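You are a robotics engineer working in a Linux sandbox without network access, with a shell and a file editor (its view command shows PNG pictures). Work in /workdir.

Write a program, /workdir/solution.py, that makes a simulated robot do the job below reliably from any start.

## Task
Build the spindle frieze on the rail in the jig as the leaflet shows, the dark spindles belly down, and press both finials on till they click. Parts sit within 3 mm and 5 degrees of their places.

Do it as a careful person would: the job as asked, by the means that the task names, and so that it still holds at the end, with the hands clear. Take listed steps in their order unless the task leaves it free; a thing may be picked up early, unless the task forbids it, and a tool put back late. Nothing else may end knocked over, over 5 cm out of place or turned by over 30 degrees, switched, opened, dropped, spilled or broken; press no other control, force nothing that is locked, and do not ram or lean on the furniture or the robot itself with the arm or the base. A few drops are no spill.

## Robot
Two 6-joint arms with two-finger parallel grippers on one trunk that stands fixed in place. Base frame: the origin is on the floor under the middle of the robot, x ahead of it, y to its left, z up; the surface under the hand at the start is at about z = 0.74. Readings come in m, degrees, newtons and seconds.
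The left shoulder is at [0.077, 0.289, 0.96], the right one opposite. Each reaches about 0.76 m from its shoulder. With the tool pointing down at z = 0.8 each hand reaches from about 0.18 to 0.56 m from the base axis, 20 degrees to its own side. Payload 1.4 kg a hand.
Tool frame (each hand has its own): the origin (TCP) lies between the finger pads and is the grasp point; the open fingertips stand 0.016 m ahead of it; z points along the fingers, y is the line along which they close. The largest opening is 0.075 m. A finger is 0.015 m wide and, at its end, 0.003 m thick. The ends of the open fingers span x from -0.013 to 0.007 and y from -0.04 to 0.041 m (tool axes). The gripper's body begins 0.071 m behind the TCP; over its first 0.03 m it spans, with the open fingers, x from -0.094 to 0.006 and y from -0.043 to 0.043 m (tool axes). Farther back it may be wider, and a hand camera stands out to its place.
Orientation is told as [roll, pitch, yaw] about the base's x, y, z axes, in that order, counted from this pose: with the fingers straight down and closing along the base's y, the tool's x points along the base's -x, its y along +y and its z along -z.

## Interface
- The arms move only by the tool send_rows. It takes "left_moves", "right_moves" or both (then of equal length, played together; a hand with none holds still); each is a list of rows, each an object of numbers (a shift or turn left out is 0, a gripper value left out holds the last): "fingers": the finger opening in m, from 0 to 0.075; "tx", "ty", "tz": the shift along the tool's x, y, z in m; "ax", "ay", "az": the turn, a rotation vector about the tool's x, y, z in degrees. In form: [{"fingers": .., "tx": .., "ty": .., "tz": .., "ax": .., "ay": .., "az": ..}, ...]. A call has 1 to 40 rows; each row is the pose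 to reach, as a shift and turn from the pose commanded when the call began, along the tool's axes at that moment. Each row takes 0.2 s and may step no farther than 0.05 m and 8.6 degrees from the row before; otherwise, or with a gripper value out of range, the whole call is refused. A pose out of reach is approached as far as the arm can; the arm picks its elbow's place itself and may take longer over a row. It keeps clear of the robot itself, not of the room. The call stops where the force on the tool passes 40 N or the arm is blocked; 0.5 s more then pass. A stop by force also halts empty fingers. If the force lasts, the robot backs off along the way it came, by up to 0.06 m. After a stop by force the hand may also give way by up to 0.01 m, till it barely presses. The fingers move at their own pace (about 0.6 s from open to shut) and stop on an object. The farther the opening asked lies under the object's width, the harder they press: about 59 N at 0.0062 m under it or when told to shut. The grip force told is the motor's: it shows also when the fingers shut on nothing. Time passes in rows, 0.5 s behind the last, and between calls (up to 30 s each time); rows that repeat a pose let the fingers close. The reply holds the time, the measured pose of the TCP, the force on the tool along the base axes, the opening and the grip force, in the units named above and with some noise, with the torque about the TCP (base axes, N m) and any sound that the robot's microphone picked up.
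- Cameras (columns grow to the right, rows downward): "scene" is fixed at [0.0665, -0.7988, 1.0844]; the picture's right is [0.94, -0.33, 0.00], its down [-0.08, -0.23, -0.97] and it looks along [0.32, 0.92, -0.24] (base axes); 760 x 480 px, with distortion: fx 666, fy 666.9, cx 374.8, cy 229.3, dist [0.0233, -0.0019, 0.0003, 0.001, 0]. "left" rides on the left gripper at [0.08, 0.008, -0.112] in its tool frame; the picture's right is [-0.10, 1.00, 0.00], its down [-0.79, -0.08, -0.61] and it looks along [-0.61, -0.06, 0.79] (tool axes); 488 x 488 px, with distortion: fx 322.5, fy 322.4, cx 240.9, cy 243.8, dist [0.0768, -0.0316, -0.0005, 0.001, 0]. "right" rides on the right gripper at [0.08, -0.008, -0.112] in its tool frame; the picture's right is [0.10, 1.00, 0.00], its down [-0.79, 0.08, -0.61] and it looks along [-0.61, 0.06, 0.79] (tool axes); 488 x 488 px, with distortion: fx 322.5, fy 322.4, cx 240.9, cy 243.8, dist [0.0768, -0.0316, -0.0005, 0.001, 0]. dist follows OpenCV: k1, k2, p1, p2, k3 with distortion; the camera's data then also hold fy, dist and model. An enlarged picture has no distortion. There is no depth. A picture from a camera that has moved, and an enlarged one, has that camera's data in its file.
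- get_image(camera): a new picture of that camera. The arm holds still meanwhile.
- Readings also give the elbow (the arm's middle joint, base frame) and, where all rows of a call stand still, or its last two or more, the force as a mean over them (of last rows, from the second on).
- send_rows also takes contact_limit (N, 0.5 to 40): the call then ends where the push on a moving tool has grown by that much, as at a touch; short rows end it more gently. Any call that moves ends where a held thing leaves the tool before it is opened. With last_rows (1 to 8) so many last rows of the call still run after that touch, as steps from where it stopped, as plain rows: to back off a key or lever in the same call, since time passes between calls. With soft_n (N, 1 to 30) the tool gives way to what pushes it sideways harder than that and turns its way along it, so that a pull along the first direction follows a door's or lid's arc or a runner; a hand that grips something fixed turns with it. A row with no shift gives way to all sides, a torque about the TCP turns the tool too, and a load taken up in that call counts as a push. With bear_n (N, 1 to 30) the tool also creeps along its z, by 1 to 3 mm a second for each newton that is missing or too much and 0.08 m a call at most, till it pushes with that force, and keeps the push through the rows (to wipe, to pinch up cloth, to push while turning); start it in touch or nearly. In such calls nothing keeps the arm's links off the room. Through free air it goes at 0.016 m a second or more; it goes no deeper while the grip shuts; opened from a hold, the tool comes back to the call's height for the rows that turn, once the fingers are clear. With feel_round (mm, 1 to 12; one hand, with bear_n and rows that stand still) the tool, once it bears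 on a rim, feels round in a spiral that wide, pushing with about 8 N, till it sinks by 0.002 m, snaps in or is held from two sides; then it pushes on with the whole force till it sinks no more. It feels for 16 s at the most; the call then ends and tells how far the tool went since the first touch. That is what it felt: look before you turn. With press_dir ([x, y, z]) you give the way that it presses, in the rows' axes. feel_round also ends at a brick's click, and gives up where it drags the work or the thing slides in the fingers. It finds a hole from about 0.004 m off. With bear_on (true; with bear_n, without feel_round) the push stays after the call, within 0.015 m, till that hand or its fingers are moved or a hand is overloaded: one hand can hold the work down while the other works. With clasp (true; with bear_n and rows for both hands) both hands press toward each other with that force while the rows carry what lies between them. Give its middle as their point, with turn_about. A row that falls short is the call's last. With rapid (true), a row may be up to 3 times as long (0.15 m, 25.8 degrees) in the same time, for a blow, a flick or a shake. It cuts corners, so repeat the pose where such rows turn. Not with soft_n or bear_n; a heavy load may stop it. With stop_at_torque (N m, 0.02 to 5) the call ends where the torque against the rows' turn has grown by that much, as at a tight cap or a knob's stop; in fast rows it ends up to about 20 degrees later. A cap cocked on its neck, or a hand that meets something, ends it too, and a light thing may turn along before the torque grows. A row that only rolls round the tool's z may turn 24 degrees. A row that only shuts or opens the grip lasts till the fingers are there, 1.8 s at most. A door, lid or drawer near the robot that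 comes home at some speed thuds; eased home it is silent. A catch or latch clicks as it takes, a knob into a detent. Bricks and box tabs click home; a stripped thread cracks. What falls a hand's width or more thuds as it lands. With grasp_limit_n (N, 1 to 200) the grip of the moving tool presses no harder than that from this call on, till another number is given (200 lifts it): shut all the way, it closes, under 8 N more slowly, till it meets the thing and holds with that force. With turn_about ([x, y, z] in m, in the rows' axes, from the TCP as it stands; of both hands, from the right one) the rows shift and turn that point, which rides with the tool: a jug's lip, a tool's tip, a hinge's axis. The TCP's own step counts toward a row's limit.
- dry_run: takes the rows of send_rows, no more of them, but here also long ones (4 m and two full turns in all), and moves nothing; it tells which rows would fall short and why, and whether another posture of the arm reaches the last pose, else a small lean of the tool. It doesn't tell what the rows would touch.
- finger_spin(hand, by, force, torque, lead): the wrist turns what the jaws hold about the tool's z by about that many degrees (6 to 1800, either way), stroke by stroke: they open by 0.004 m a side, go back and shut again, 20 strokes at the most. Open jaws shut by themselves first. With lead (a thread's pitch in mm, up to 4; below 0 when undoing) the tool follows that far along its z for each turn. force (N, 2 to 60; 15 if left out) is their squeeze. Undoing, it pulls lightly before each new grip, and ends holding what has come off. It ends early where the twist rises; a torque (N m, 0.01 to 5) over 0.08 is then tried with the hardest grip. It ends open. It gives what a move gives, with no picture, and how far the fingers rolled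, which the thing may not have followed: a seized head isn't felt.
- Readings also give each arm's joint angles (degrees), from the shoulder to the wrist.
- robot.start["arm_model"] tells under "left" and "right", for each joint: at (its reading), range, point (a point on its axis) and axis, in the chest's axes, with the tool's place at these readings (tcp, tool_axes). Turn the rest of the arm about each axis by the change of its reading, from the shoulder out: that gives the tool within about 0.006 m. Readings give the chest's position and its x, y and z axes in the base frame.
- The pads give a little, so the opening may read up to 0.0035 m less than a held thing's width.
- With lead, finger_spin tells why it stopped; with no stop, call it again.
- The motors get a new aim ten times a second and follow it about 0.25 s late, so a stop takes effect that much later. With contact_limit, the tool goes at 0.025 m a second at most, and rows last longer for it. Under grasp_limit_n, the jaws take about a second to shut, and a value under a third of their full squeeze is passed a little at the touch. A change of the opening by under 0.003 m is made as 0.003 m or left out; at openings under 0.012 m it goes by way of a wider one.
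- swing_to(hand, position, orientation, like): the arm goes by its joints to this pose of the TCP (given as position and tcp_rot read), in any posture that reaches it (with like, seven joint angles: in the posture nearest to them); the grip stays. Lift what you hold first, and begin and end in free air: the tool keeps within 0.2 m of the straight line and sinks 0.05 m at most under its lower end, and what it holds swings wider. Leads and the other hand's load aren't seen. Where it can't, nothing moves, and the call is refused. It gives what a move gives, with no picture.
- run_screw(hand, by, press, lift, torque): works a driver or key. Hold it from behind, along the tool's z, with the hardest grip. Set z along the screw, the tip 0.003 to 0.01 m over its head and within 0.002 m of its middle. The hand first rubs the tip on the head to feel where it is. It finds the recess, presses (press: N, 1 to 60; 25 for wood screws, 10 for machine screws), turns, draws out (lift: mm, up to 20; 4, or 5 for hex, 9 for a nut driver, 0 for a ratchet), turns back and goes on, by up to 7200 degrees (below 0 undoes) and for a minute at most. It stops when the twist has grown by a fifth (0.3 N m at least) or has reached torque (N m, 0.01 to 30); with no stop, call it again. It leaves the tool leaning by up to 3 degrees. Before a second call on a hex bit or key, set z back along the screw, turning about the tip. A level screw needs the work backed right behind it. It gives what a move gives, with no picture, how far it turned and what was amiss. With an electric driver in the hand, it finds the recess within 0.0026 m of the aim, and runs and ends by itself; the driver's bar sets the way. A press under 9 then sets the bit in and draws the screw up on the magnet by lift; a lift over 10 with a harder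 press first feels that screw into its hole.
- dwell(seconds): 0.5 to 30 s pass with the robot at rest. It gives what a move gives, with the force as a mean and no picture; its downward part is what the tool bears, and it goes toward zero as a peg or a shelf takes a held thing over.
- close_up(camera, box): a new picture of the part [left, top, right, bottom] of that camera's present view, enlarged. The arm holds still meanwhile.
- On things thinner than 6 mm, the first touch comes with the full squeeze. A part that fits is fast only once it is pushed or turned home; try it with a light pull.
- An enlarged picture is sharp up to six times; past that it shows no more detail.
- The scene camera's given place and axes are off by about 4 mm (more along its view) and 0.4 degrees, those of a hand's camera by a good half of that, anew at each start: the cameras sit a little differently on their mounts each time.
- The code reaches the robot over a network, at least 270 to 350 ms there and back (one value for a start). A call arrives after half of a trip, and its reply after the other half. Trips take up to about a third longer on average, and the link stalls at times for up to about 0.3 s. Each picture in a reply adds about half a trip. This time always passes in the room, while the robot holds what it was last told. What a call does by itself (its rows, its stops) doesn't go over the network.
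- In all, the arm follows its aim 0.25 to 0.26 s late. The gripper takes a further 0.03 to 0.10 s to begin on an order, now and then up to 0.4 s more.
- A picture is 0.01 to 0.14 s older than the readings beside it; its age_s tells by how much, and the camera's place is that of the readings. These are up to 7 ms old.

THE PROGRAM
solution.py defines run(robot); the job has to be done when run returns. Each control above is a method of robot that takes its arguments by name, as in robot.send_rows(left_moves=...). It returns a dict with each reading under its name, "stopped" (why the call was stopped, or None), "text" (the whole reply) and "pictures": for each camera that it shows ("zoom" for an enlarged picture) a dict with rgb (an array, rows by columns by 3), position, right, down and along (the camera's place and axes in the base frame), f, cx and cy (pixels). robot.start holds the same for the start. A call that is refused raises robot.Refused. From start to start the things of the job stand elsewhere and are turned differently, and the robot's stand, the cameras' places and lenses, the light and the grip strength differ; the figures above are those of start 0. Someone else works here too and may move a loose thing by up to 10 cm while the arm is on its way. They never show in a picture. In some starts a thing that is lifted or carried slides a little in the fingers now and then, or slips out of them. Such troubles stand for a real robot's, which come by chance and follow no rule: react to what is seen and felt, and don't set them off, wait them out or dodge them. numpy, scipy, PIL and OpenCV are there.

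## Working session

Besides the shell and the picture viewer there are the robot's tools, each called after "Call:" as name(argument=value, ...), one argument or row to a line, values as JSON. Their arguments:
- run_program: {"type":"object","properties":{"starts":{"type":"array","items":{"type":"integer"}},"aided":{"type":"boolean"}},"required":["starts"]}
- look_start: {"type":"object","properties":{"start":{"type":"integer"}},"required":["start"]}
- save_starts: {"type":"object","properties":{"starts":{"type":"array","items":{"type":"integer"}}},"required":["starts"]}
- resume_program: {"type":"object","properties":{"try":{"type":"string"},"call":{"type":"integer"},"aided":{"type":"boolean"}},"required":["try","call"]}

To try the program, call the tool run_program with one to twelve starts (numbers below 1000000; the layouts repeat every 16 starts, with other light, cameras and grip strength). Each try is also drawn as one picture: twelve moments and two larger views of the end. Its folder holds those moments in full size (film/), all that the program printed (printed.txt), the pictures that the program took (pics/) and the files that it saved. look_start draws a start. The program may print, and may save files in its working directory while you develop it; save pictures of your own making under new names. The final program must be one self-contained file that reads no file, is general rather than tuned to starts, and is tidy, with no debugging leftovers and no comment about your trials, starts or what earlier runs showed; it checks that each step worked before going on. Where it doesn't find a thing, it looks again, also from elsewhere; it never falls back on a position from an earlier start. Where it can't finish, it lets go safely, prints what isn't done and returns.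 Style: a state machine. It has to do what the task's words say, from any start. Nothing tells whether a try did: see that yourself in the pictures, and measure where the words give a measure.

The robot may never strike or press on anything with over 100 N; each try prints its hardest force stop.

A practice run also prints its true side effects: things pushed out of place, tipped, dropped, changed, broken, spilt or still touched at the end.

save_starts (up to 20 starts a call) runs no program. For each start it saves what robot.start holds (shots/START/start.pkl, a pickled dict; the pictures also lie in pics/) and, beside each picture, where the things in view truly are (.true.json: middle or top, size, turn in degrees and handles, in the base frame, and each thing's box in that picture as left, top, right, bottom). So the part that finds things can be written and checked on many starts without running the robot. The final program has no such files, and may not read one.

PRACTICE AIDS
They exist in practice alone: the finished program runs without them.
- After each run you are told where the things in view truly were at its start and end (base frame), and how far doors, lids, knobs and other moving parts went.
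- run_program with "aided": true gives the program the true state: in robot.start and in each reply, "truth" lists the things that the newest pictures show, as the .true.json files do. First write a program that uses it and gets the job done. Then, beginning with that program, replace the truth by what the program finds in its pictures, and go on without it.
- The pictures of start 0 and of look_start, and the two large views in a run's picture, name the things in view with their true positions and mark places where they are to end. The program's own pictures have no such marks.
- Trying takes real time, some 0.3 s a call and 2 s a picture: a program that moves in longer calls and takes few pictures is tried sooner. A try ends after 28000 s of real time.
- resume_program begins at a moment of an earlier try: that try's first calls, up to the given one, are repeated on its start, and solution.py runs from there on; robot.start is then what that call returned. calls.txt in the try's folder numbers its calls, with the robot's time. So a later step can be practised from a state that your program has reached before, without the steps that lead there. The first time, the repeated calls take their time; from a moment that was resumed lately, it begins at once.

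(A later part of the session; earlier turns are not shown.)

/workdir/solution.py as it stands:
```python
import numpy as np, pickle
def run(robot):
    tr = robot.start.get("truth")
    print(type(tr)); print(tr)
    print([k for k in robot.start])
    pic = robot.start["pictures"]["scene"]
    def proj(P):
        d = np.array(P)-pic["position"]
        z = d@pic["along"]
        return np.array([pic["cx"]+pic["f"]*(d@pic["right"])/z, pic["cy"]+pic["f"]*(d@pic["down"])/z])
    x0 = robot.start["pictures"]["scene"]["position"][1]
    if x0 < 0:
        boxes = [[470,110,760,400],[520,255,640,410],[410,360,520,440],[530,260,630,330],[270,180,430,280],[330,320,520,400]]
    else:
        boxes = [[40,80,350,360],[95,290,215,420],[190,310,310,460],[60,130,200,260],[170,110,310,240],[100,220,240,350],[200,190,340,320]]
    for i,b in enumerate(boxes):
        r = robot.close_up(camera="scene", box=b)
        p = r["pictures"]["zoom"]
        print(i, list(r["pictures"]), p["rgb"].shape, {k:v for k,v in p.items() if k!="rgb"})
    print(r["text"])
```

Call:
run_program(
  starts=[0,8],
  aided=true,
)

```text
start 0: the program ran to its end; ended at 3 s after 6 calls; force stops 0; side effects: none; picture: runs/003_start0/film.png
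truly, at the start (base frame, m): top rail middle [0.291, 0.031, 0.751], turned 96.0 degrees; ball spindle middle [0.345, 0.265, 0.81], turned -90.0 degrees; vase spindle middle [0.29, 0.265, 0.81], turned -90.0 degrees; ball spindle middle [0.4, 0.265, 0.81], turned -90.0 degrees; vase spindle middle [0.455, 0.265, 0.81], turned -90.0 degrees; ball spindle middle [0.51, 0.265, 0.81], turned -90.0 degrees; end post middle [0.435, -0.275, 0.82], turned -90.0 degrees; end post middle [0.5, -0.275, 0.82], turned -90.0 degrees; acorn finial middle [0.309, -0.281, 0.778], turned -87.0 degrees; acorn finial middle [0.38, -0.269, 0.778], turned -103.0 degrees; bottom rail middle [0.41, -0.005, 0.763], turned -90.0 degrees; leaflet middle [0.666, -0.064, 0.873], turned -88.0 degrees
truly, at the end (base frame, m): top rail middle [0.291, 0.031, 0.751], turned 96.0 degrees; ball spindle middle [0.345, 0.265, 0.81], turned -90.0 degrees; vase spindle middle [0.29, 0.265, 0.81], turned -90.0 degrees; ball spindle middle [0.4, 0.265, 0.81], turned -90.0 degrees; vase spindle middle [0.455, 0.265, 0.81], turned -90.0 degrees; ball spindle middle [0.51, 0.265, 0.81], turned -90.0 degrees; end post middle [0.435, -0.275, 0.82], turned -90.0 degrees; end post middle [0.5, -0.275, 0.82], turned -90.0 degrees; acorn finial middle [0.309, -0.281, 0.778], turned -87.0 degrees; acorn finial middle [0.38, -0.269, 0.778], turned -103.0 degrees; bottom rail middle [0.41, -0.005, 0.763], turned -90.0 degrees; leaflet middle [0.666, -0.064, 0.873], turned -88.0 degrees
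.036], 'yaw': -87.0, 'tilt': 0, 'foot_top_z': [0.76, 0.796]}, {'name': 'acorn finial', 'centre': [0.38, -0.269, 0.778], 'size': [0.026, 0.026, 0.036], 'yaw': -103.0, 'tilt': 0, 'foot_top_z': [0.76, 0.796]}, {'name': 'bottom rail', 'centre': [0.41, -0.005, 0.763], 'size': [0.36, 0.032, 0.022], 'yaw': -90.0, 'tilt': 0, 'foot_top_z': [0.752, 0.774]}, {'name': 'leaflet', 'centre': [0.666, -0.064, 0.873], 'size': [0.42, 0.193, 0.265], 'yaw': -88.0, 'tilt': 0, 'foot_top_z': [0.74, 1.005]}]
['stopped', 'text', 't', 'left_position', 'left_tcp_rot', 'left_force', 'left_wrist_torque', 'left_grip_width', 'left_grip_force', 'left_joint angles', 'left_elbow', 'right_position', 'right_tcp_rot', 'right_force', 'right_wrist_torque', 'right_grip_width', 'right_grip_force', 'right_joint angles', 'right_elbow', 'chest position', 'chest axes', 'truth', 'pictures', 'arm_model']
0 ['zoom'] (479, 760, 3) {'position': array([ 0.0665, -0.7988,  1.0844]), 'right': array([ 0.9432, -0.3321,  0.    ]), 'down': array([-0.0801, -0.2275, -0.9705]), 'along': array([ 0.3223,  0.9154, -0.2411]), 'f': 1103.8, 'cx': 96.9, 'cy': 197.1, 'age_s': 0.047}
1 ['zoom'] (479, 760, 3) {'position': array([ 0.0665, -0.7988,  1.0844]), 'right': array([ 0.9432, -0.3321,  0.    ]), 'down': array([-0.0801, -0.2275, -0.9705]), 'along': array([ 0.3223,  0.9154, -0.2411]), 'f': 2067.6, 'cx': -254.2, 'cy': -79.4, 'age_s': 0.036}
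2 ['zoom'] (479, 760, 3) {'position': array([ 0.0665, -0.7988,  1.0844]), 'right': array([ 0.9432, -0.3321,  0.    ]), 'down': array([-0.0801, -0.2275, -0.9705]), 'along': array([ 0.3223,  0.9154, -0.2411]), 'f': 4004.4, 'cx': -160.7, 'cy': -782.8, 'age_s': 0.022}
3 ['zoom'] (479, 760, 3) {'position': array([ 0.0665, -0.7988,  1.0844]), 'right': array([ 0.9432, -0.3321,  0.    ]), 'down': array([-0.0801, -0.2275, -0.9705]), 'along': array([ 0.3223,  0.9154, -0.2411]), 'f': 4568.2, 'cx': -1022.2, 'cy': -209.3, 'age_s': 0.051}
4 ['zoom'] (479, 760, 3) {'position': array([ 0.0665, -0.7988,  1.0844]), 'right': array([ 0.9432, -0.3321,  0.    ]), 'down': array([-0.0801, -0.2275, -0.9705]), 'along': array([ 0.3223,  0.9154, -0.2411]), 'f': 3163.5, 'cx': 497.7, 'cy': 236.2, 'age_s': 0.024}
5 ['zoom'] (479, 760, 3) {'position': array([ 0.0665, -0.7988,  1.0844]), 'right': array([ 0.9432, -0.3321,  0.    ]), 'down': array([-0.0801, -0.2275, -0.9705]), 'along': array([ 0.3223,  0.9154, -0.2411]), 'f': 2668.7, 'cx': 179.4, 'cy': -282.5, 'age_s': 0.046}
4.01 times; it has an f, cx and cy of its own

start 8: the program ran to its end; ended at 4 s after 7 calls; force stops 0; side effects: none; picture: runs/003_start8/film.png
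truly, at the start (base frame, m): top rail middle [0.317, 0.104, 0.751], turned -85.0 degrees; ball spindle middle [0.395, 0.365, 0.81], turned -90.0 degrees; vase spindle middle [0.34, 0.365, 0.81], turned -90.0 degrees; ball spindle middle [0.45, 0.365, 0.81], turned -90.0 degrees; vase spindle middle [0.505, 0.365, 0.81], turned -90.0 degrees; ball spindle middle [0.56, 0.365, 0.81], turned -90.0 degrees; end post middle [0.485, -0.175, 0.82], turned -90.0 degrees; end post middle [0.55, -0.175, 0.82], turned -90.0 degrees; acorn finial middle [0.366, -0.179, 0.778], turned -100.0 degrees; acorn finial middle [0.44, -0.172, 0.778], turned -96.0 degrees; bottom rail middle [0.46, 0.095, 0.763], turned -90.0 degrees; leaflet middle [0.653, 0.102, 0.873], turned -94.0 degrees; brass lever middle [0.338, -0.415, 0.755], turned -90.0 degrees; steel lever middle [0.395, -0.415, 0.755], turned -90.0 degrees
truly, at the end (base frame, m): top rail middle [0.317, 0.104, 0.751], turned -85.0 degrees; ball spindle middle [0.395, 0.365, 0.81], turned -90.0 degrees; vase spindle middle [0.34, 0.365, 0.81], turned -90.0 degrees; ball spindle middle [0.45, 0.365, 0.81], turned -90.0 degrees; vase spindle middle [0.505, 0.365, 0.81], turned -90.0 degrees; ball spindle middle [0.56, 0.365, 0.81], turned -90.0 degrees; end post middle [0.485, -0.175, 0.82], turned -90.0 degrees; end post middle [0.55, -0.175, 0.82], turned -90.0 degrees; acorn finial middle [0.366, -0.179, 0.778], turned -100.0 degrees; acorn finial middle [0.44, -0.172, 0.778], turned -96.0 degrees; bottom rail middle [0.46, 0.095, 0.763], turned -90.0 degrees; leaflet middle [0.653, 0.102, 0.873], turned -94.0 degrees; brass lever middle [0.338, -0.415, 0.755], turned -90.0 degrees; steel lever middle [0.395,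 -0.415, 0.755], turned -90.0 degrees
 -0.415, 0.755], 'size': [0.079, 0.028, 0.003], 'yaw': -90.0, 'tilt': 0, 'foot_top_z': [0.754, 0.757]}, {'name': 'steel lever', 'centre': [0.395, -0.415, 0.755], 'size': [0.079, 0.026, 0.003], 'yaw': -90.0, 'tilt': 0, 'foot_top_z': [0.754, 0.757]}]
['stopped', 'text', 't', 'left_position', 'left_tcp_rot', 'left_force', 'left_wrist_torque', 'left_grip_width', 'left_grip_force', 'left_joint angles', 'left_elbow', 'right_position', 'right_tcp_rot', 'right_force', 'right_wrist_torque', 'right_grip_width', 'right_grip_force', 'right_joint angles', 'right_elbow', 'chest position', 'chest axes', 'truth', 'pictures', 'arm_model']
0 ['zoom'] (479, 760, 3) {'position': array([0.006 , 0.7971, 1.2484]), 'right': array([-0.8785, -0.4777,  0.    ]), 'down': array([-0.1937,  0.3562, -0.9141]), 'along': array([ 0.4366, -0.8031, -0.4055]), 'f': 1141.8, 'cx': 685.6, 'cy': 255.3, 'age_s': 0.031}
1 ['zoom'] (479, 760, 3) {'position': array([0.006 , 0.7971, 1.2484]), 'right': array([-0.8785, -0.4777,  0.    ]), 'down': array([-0.1937,  0.3562, -0.9141]), 'along': array([ 0.4366, -0.8031, -0.4055]), 'f': 2463.5, 'cx': 1190.7, 'cy': -223.3, 'age_s': 0.036}
2 ['zoom'] (479, 760, 3) {'position': array([0.006 , 0.7971, 1.2484]), 'right': array([-0.8785, -0.4777,  0.    ]), 'down': array([-0.1937,  0.3562, -0.9141]), 'along': array([ 0.4366, -0.8031, -0.4055]), 'f': 2137.5, 'cx': 779.9, 'cy': -258.2, 'age_s': 0.028}
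3 ['zoom'] (479, 760, 3) {'position': array([0.006 , 0.7971, 1.2484]), 'right': array([-0.8785, -0.4777,  0.    ]), 'down': array([-0.1937,  0.3562, -0.9141]), 'along': array([ 0.4366, -0.8031, -0.4055]), 'f': 2461.9, 'cx': 1282.3, 'cy': 365.8, 'age_s': 0.052}
4 ['zoom'] (479, 760, 3) {'position': array([0.006 , 0.7971, 1.2484]), 'right': array([-0.8785, -0.4777,  0.    ]), 'down': array([-0.1937,  0.3562, -0.9141]), 'along': array([ 0.4366, -0.8031, -0.4055]), 'f': 2458.7, 'cx': 877.0, 'cy': 439.5, 'age_s': 0.038}
5 ['zoom'] (479, 760, 3) {'position': array([0.006 , 0.7971, 1.2484]), 'right': array([-0.8785, -0.4777,  0.    ]), 'down': array([-0.1937,  0.3562, -0.9141]), 'along': array([ 0.4366, -0.8031, -0.4055]), 'f': 2460.3, 'cx': 1134.7, 'cy': 34.4, 'age_s': 0.043}
6 ['zoom'] (479, 760, 3) {'position': array([0.006 , 0.7971, 1.2484]), 'right': array([-0.8785, -0.4777,  0.    ]), 'down': array([-0.1937,  0.3562, -0.9141]), 'along': array([ 0.4366, -0.8031, -0.4055]), 'f': 2458.7, 'cx': 766.4, 'cy': 144.8, 'age_s': 0.044}
3.69 times; it has an f, cx and cy of its own
```

```bash
cd /workdir; ls runs/003_start0 runs/003_start0/* runs/003_start8/pics; cat runs/003_start0/calls.txt; python3 -c "
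from PIL import Image
import glob
for s in (0,8):
    fs=sorted(glob.glob(f'runs/003_start{s}/pics/*zoom*.png'))
    im=Image.new('RGB',(760*2,480*((len(fs)+1)//2)))
    for i,f in enumerate(fs): im.paste(Image.open(f),((i%2)*760,(i//2)*480))
    im.save(f'pics/z{s}.png')
"
```

```text
runs/003_start0/calls.txt
runs/003_start0/film.png
runs/003_start0/printed.txt
runs/003_start0/solution.py

runs/003_start0:
calls.txt
film
film.png
pics
printed.txt
solution.py

runs/003_start0/film:
00_0s.png
01_0s.png
02_0s.png
03_0s.png
04_0s.png
05_0s.png
06_3s.png
07_3s.png
08_3s.png
09_3s.png
10_3s.png
11_3s.png

runs/003_start0/pics:
000_left.json
000_left.png
000_right.json
000_right.png
000_scene.json
000_scene.png
001_zoom.json
001_zoom.png
002_zoom.json
002_zoom.png
003_zoom.json
003_zoom.png
004_zoom.json
004_zoom.png
005_zoom.json
005_zoom.png
006_zoom.json
006_zoom.png

runs/003_start8/pics:
000_left.json
000_left.png
000_right.json
000_right.png
000_scene.json
000_scene.png
001_zoom.json
001_zoom.png
002_zoom.json
002_zoom.png
003_zoom.json
003_zoom.png
004_zoom.json
004_zoom.png
005_zoom.json
005_zoom.png
006_zoom.json
006_zoom.png
007_zoom.json
007_zoom.png
1 0.2 s close_up
2 0.8 s close_up
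3 1.3 s close_up
4 1.8 s close_up
5 2.3 s close_up
6 2.8 s close_up
```

View /workdir/pics/z0.png

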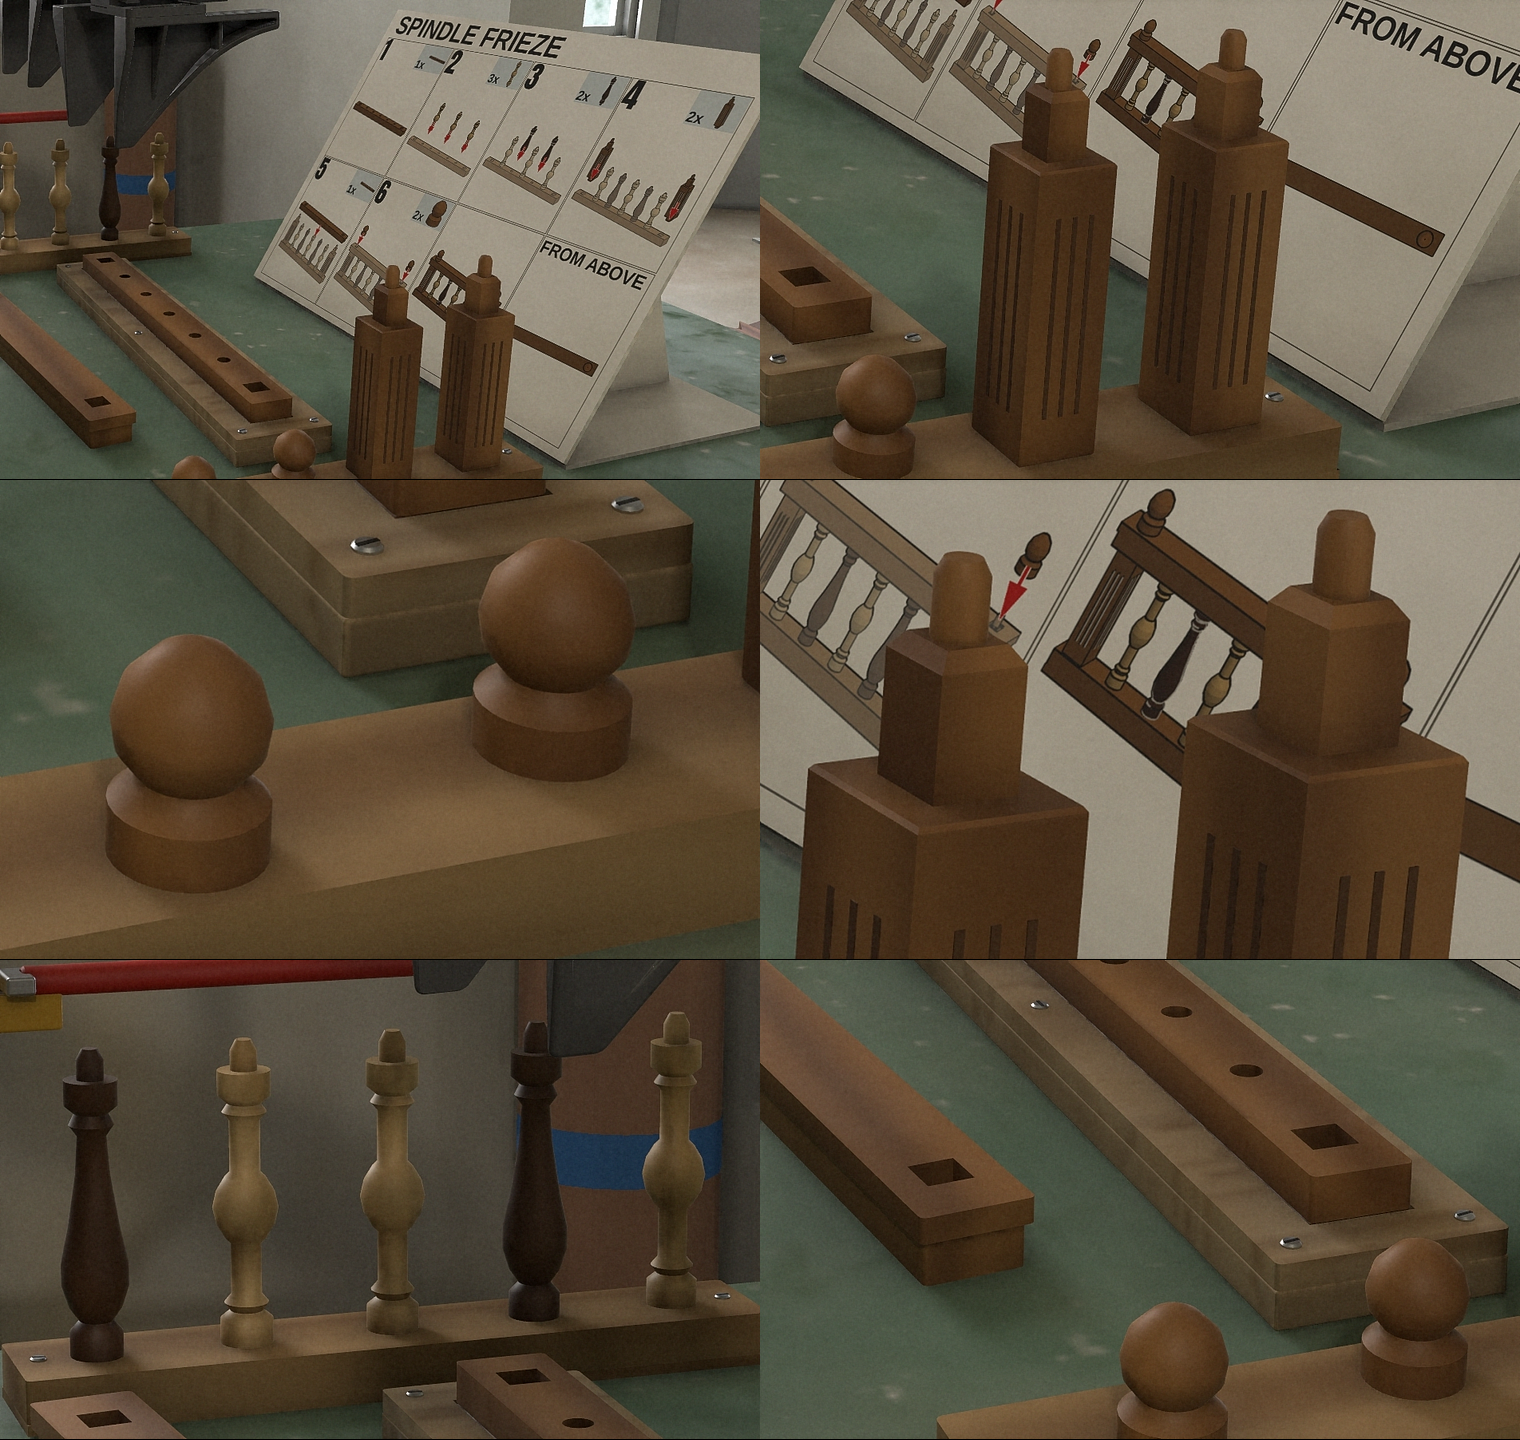

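View /workdir/pics/z8.png

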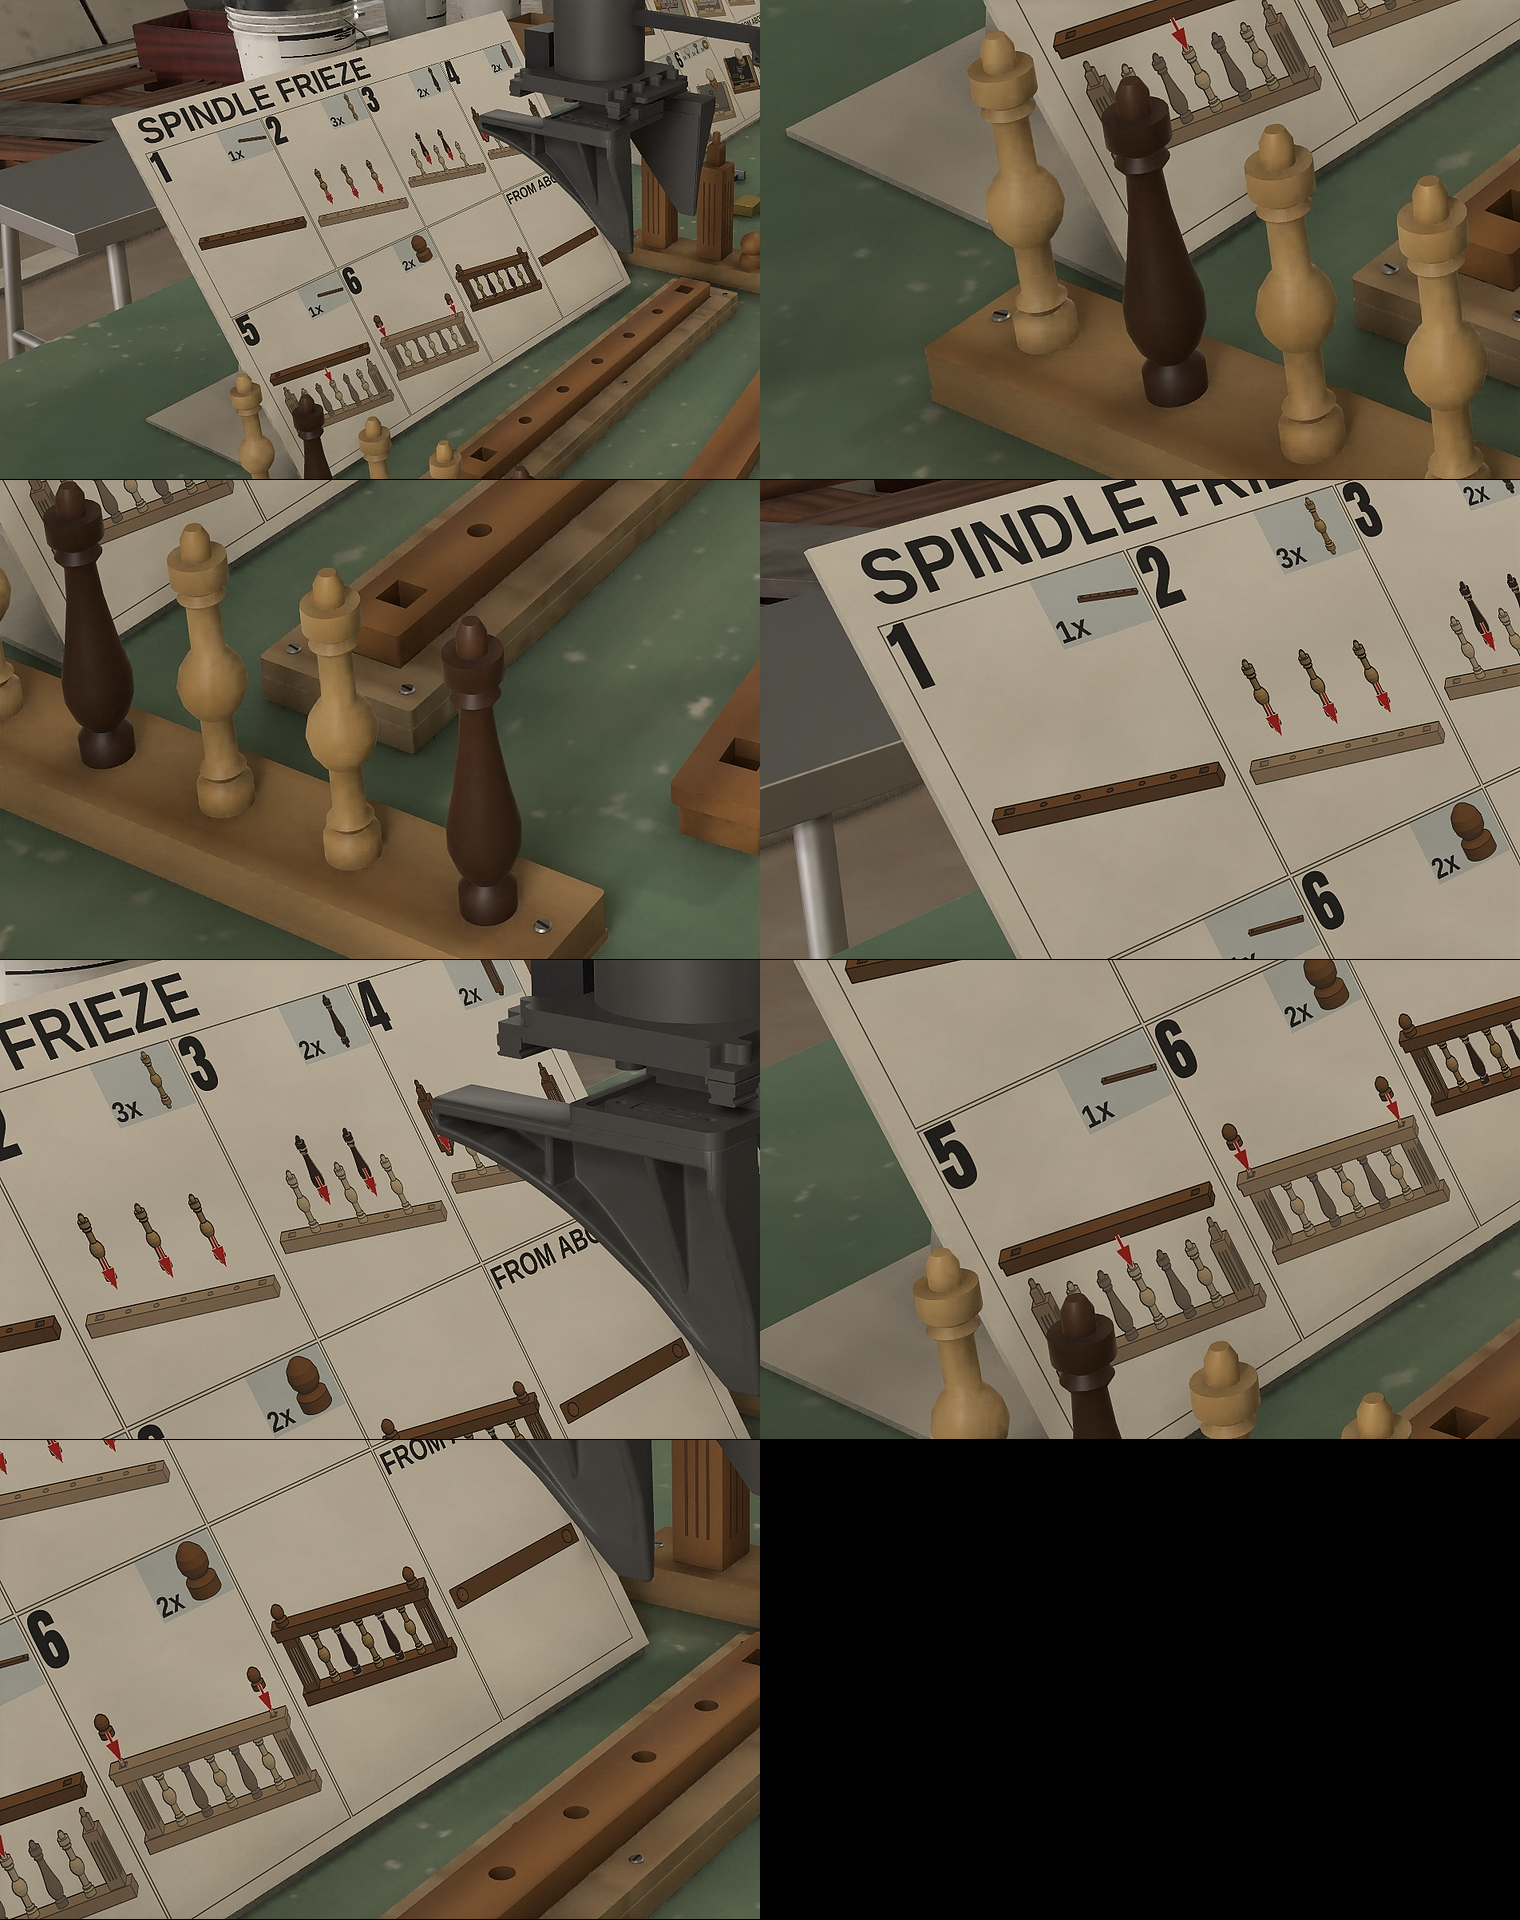

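```bash
mkdir -p /workdir/dev; cd /workdir; cat > dev/x_base.py <<'EOF'
import numpy as np, pickle, time
from scipy.spatial.transform import Rotation as Rot
R0=np.diag([-1.,1,-1])
def rpy2R(a): return Rot.from_euler('xyz',a,degrees=True).as_matrix()@R0
def R2rpy(R): return Rot.from_matrix(R@R0).as_euler('xyz',degrees=True)
def toolR(tilt,yaw): return rpy2R([0,-tilt,yaw])
class Rec:
    def __init__(s,robot):
        s.r=robot; s.log=[('start',{},robot.start,None)]; s.last=robot.start
        s.cmd={h:[np.array(robot.start[h+'_position']),rpy2R(robot.start[h+'_tcp_rot'])] for h in('left','right')}
    def call(s,name,**kw):
        t=time.time()
        r=getattr(s.r,name)(**kw)
        s.log.append((name,kw,r,{h:[a.copy() for a in s.cmd[h]] for h in s.cmd}))
        if 'left_position' in r: s.last=r
        return r
    def pose(s,h): return np.array(s.last[h+'_position']),rpy2R(s.last[h+'_tcp_rot'])
    def go(s,h,p,R=None,step=0.03,astep=7,hold=0,fingers=None,**kw):
        p0,Ra=s.cmd[h]; R=Ra if R is None else R
        d=Ra.T@(np.array(p)-p0); w=Rot.from_matrix(Ra.T@R).as_rotvec(degrees=True)
        n=int(max(1,np.ceil(np.linalg.norm(d)/step),np.ceil(np.linalg.norm(w)/astep)))
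        rows=[dict(zip(('tx','ty','tz','ax','ay','az'),map(float,np.r_[d,w]*min(1,(i+1)/n)))) for i in range(n+hold)]
        if fingers is not None:
            for r in rows: r['fingers']=fingers
        s.cmd[h]=[np.array(p,float),R]
        r=s.call('send_rows',**{h+'_moves':rows},**kw)
        pm,Rm=s.pose(h)
        print(h,'t',r['t'],'cmd',np.round(p,4),'err mm',np.round((pm-p)*1e3,1),'deg',np.round(Rot.from_matrix(Rm@R.T).as_rotvec(degrees=True),2),'F',r[h+'_force'],'q',r[h+'_joint angles'],r['stopped'],list(r.get('pictures',{})))
        return r
    def save(s): pickle.dump(s.log,open('log.pkl','wb'))
EOF
cat dev/x_base.py > solution.py; cat >> solution.py <<'EOF'
def run(robot):
    m=Rec(robot)
    try:
        m.go('right',[0.28,-0.40,1.0])
        print(m.last['text'])
        h='left'
        for tilt,yaw,p in [(0,0,[0.41,0.0,0.90]),(30,0,[0.41,0.0,0.90]),(45,0,[0.41,0.0,0.89]),(45,-40,[0.41,-0.10,0.89]),(30,0,[0.41,0.10,0.89])]:
            m.go(h,p,toolR(tilt,yaw))
            r=m.call('get_image',camera=h)
            r=m.call('close_up',camera=h,box=[122,0,366,244])
        print(r['text'])
        p=np.array(p)
        for ax in range(3):
            for d in [1,1,1,1,2,2,-1,-1,-1,-1,-2,-2,-2,-2,2,2]:
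                p[ax]+=d*1e-3
                m.go(h,p)
        r=m.call('dwell',seconds=2); print(r['text'])
        r=m.call('dry_run',left_moves=[dict(tz=0.4)]); print(r)
        m.go(h,[0.41,0.1,0.95])
        m.go(h,[0.40,0.265,0.95],toolR(30,0),fingers=0.04)
        m.call('get_image',camera=h)
        m.go(h,[0.40,0.265,0.90],toolR(30,0))
        m.call('get_image',camera=h)
        m.go(h,[0.40,0.265,0.98],toolR(30,0))
    finally:
        m.save()
EOF
```

```text
(no output)
```

Call:
run_program(
  starts=[0],
  aided=true,
)

```text
start 0: the program ran to its end; ended at 77 s after 72 calls; force stops 0; side effects: none; picture: runs/004_start0/film.png
truly, at the start (base frame, m): top rail middle [0.291, 0.031, 0.751], turned 96.0 degrees; ball spindle middle [0.345, 0.265, 0.81], turned -90.0 degrees; vase spindle middle [0.29, 0.265, 0.81], turned -90.0 degrees; ball spindle middle [0.4, 0.265, 0.81], turned -90.0 degrees; vase spindle middle [0.455, 0.265, 0.81], turned -90.0 degrees; ball spindle middle [0.51, 0.265, 0.81], turned -90.0 degrees; end post middle [0.435, -0.275, 0.82], turned -90.0 degrees; end post middle [0.5, -0.275, 0.82], turned -90.0 degrees; acorn finial middle [0.309, -0.281, 0.778], turned -87.0 degrees; acorn finial middle [0.38, -0.269, 0.778], turned -103.0 degrees; bottom rail middle [0.41, -0.005, 0.763], turned -90.0 degrees; leaflet middle [0.666, -0.064, 0.873], turned -88.0 degrees
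truly, at the end (base frame, m): top rail middle [0.291, 0.031, 0.751], turned 96.0 degrees; ball spindle middle [0.345, 0.265, 0.81], turned -90.0 degrees; vase spindle middle [0.29, 0.265, 0.81], turned -90.0 degrees; ball spindle middle [0.4, 0.265, 0.81], turned -90.0 degrees; vase spindle middle [0.455, 0.265, 0.81], turned -90.0 degrees; ball spindle middle [0.51, 0.265, 0.81], turned -90.0 degrees; end post middle [0.435, -0.275, 0.82], turned -90.0 degrees; end post middle [0.5, -0.275, 0.82], turned -90.0 degrees; acorn finial middle [0.309, -0.281, 0.778], turned -87.0 degrees; acorn finial middle [0.38, -0.269, 0.778], turned -103.0 degrees; brass lever middle [0.288, -0.515, 0.755], turned -90.0 degrees; steel lever middle [0.345, -0.515, 0.755], turned -90.0 degrees; copper lever middle [0.401, -0.515, 0.755], turned -90.0 degrees; dead bolt middle [0.475, -0.494, 0.748], turned -90.0 degrees; bottom rail middle [0.41, -0.005, 0.763], turned -90.0 degrees; latch bolt middle [0.535, -0.5, 0.747], turned -90.0 degrees
008 m and 0.0 degrees; no clear posture reaches the last pose from here; it does with the tool turned by [0.0, -30.0, 0.0] degrees about the base axes)', 'truth': [{'name': 'top rail', 'centre': [0.291, 0.031, 0.751], 'size': [0.364, 0.036, 0.022], 'yaw': 96.0, 'tilt': 0, 'foot_top_z': [0.74, 0.762]}, {'name': 'ball spindle', 'centre': [0.345, 0.265, 0.81], 'size': [0.024, 0.024, 0.122], 'yaw': -90.0, 'tilt': 0, 'foot_top_z': [0.749, 0.871]}, {'name': 'vase spindle', 'centre': [0.29, 0.265, 0.81], 'size': [0.024, 0.024, 0.122], 'yaw': -90.0, 'tilt': 0, 'foot_top_z': [0.749, 0.871]}, {'name': 'ball spindle', 'centre': [0.4, 0.265, 0.81], 'size': [0.024, 0.024, 0.122], 'yaw': -90.0, 'tilt': 0, 'foot_top_z': [0.749, 0.871]}, {'name': 'vase spindle',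 'centre': [0.455, 0.265, 0.81], 'size': [0.024, 0.024, 0.122], 'yaw': -90.0, 'tilt': 0, 'foot_top_z': [0.749, 0.871]}, {'name': 'ball spindle', 'centre': [0.51, 0.265, 0.81], 'size': [0.024, 0.024, 0.122], 'yaw': -90.0, 'tilt': 0, 'foot_top_z': [0.749, 0.871]}, {'name': 'end post', 'centre': [0.435, -0.275, 0.82], 'size': [0.028, 0.028, 0.147], 'yaw': -90.0, 'tilt': 0, 'foot_top_z': [0.747, 0.894]}, {'name': 'end post', 'centre': [0.5, -0.275, 0.82], 'size': [0.028, 0.028, 0.147], 'yaw': -90.0, 'tilt': 0, 'foot_top_z': [0.747, 0.894]}, {'name': 'acorn finial', 'centre': [0.309, -0.281, 0.778], 'size': [0.026, 0.026, 0.036], 'yaw': -87.0, 'tilt': 0, 'foot_top_z': [0.76, 0.796]}, {'name': 'acorn finial', 'centre': [0.38, -0.269, 0.778], 'size': [0.026, 0.026, 0.036], 'yaw': -103.0, 'tilt': 0, 'foot_top_z': [0.76, 0.796]}, {'name': 'bottom rail', 'centre': [0.41, -0.005, 0.763], 'size': [0.36, 0.032, 0.022], 'yaw': -90.0, 'tilt': 0, 'foot_top_z': [0.752, 0.774]}, {'name': 'leaflet', 'centre': [0.666, -0.064, 0.873], 'size': [0.42, 0.193, 0.265], 'yaw': -88.0, 'tilt': 0, 'foot_top_z': [0.74, 1.005]}], 'pictures': {}}
left t 71.2 cmd [0.41 0.1  0.95] err mm [ 0.2  0.9 -0.6] deg [ 0.09 -0.   -0.05] F [0.4, 0.4, -3.2] q [33.1, 13.7, 0.0, 98.0, 42.5, 105.9, 29.4] None []
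left t 73.2 cmd [0.4   0.265 0.95 ] err mm [-0.1  1.4 -0.3] deg [0.17 0.2  0.1 ] F [2.4, -0.1, 1.1] q [6.6, -1.7, 0.0, 115.4, 36.6, 93.4, 5.7] None []
left t 75.1 cmd [0.4   0.265 0.9  ] err mm [-0.5  0.9  1.9] deg [ 0.17 -0.    0.1 ] F [0.6, -0.2, 0.8] q [6.7, 1.0, 0.0, 124.1, 25.0, 93.5, 5.8] None []
left t 77.0 cmd [0.4   0.265 0.98 ] err mm [-0.8 -0.1 -0.6] deg [ 0.17  0.1  -0.1 ] F [1.1, -0.6, -2.5] q [6.9, -2.6, 0.0, 109.6, 43.3, 93.5, 5.8] None []
```

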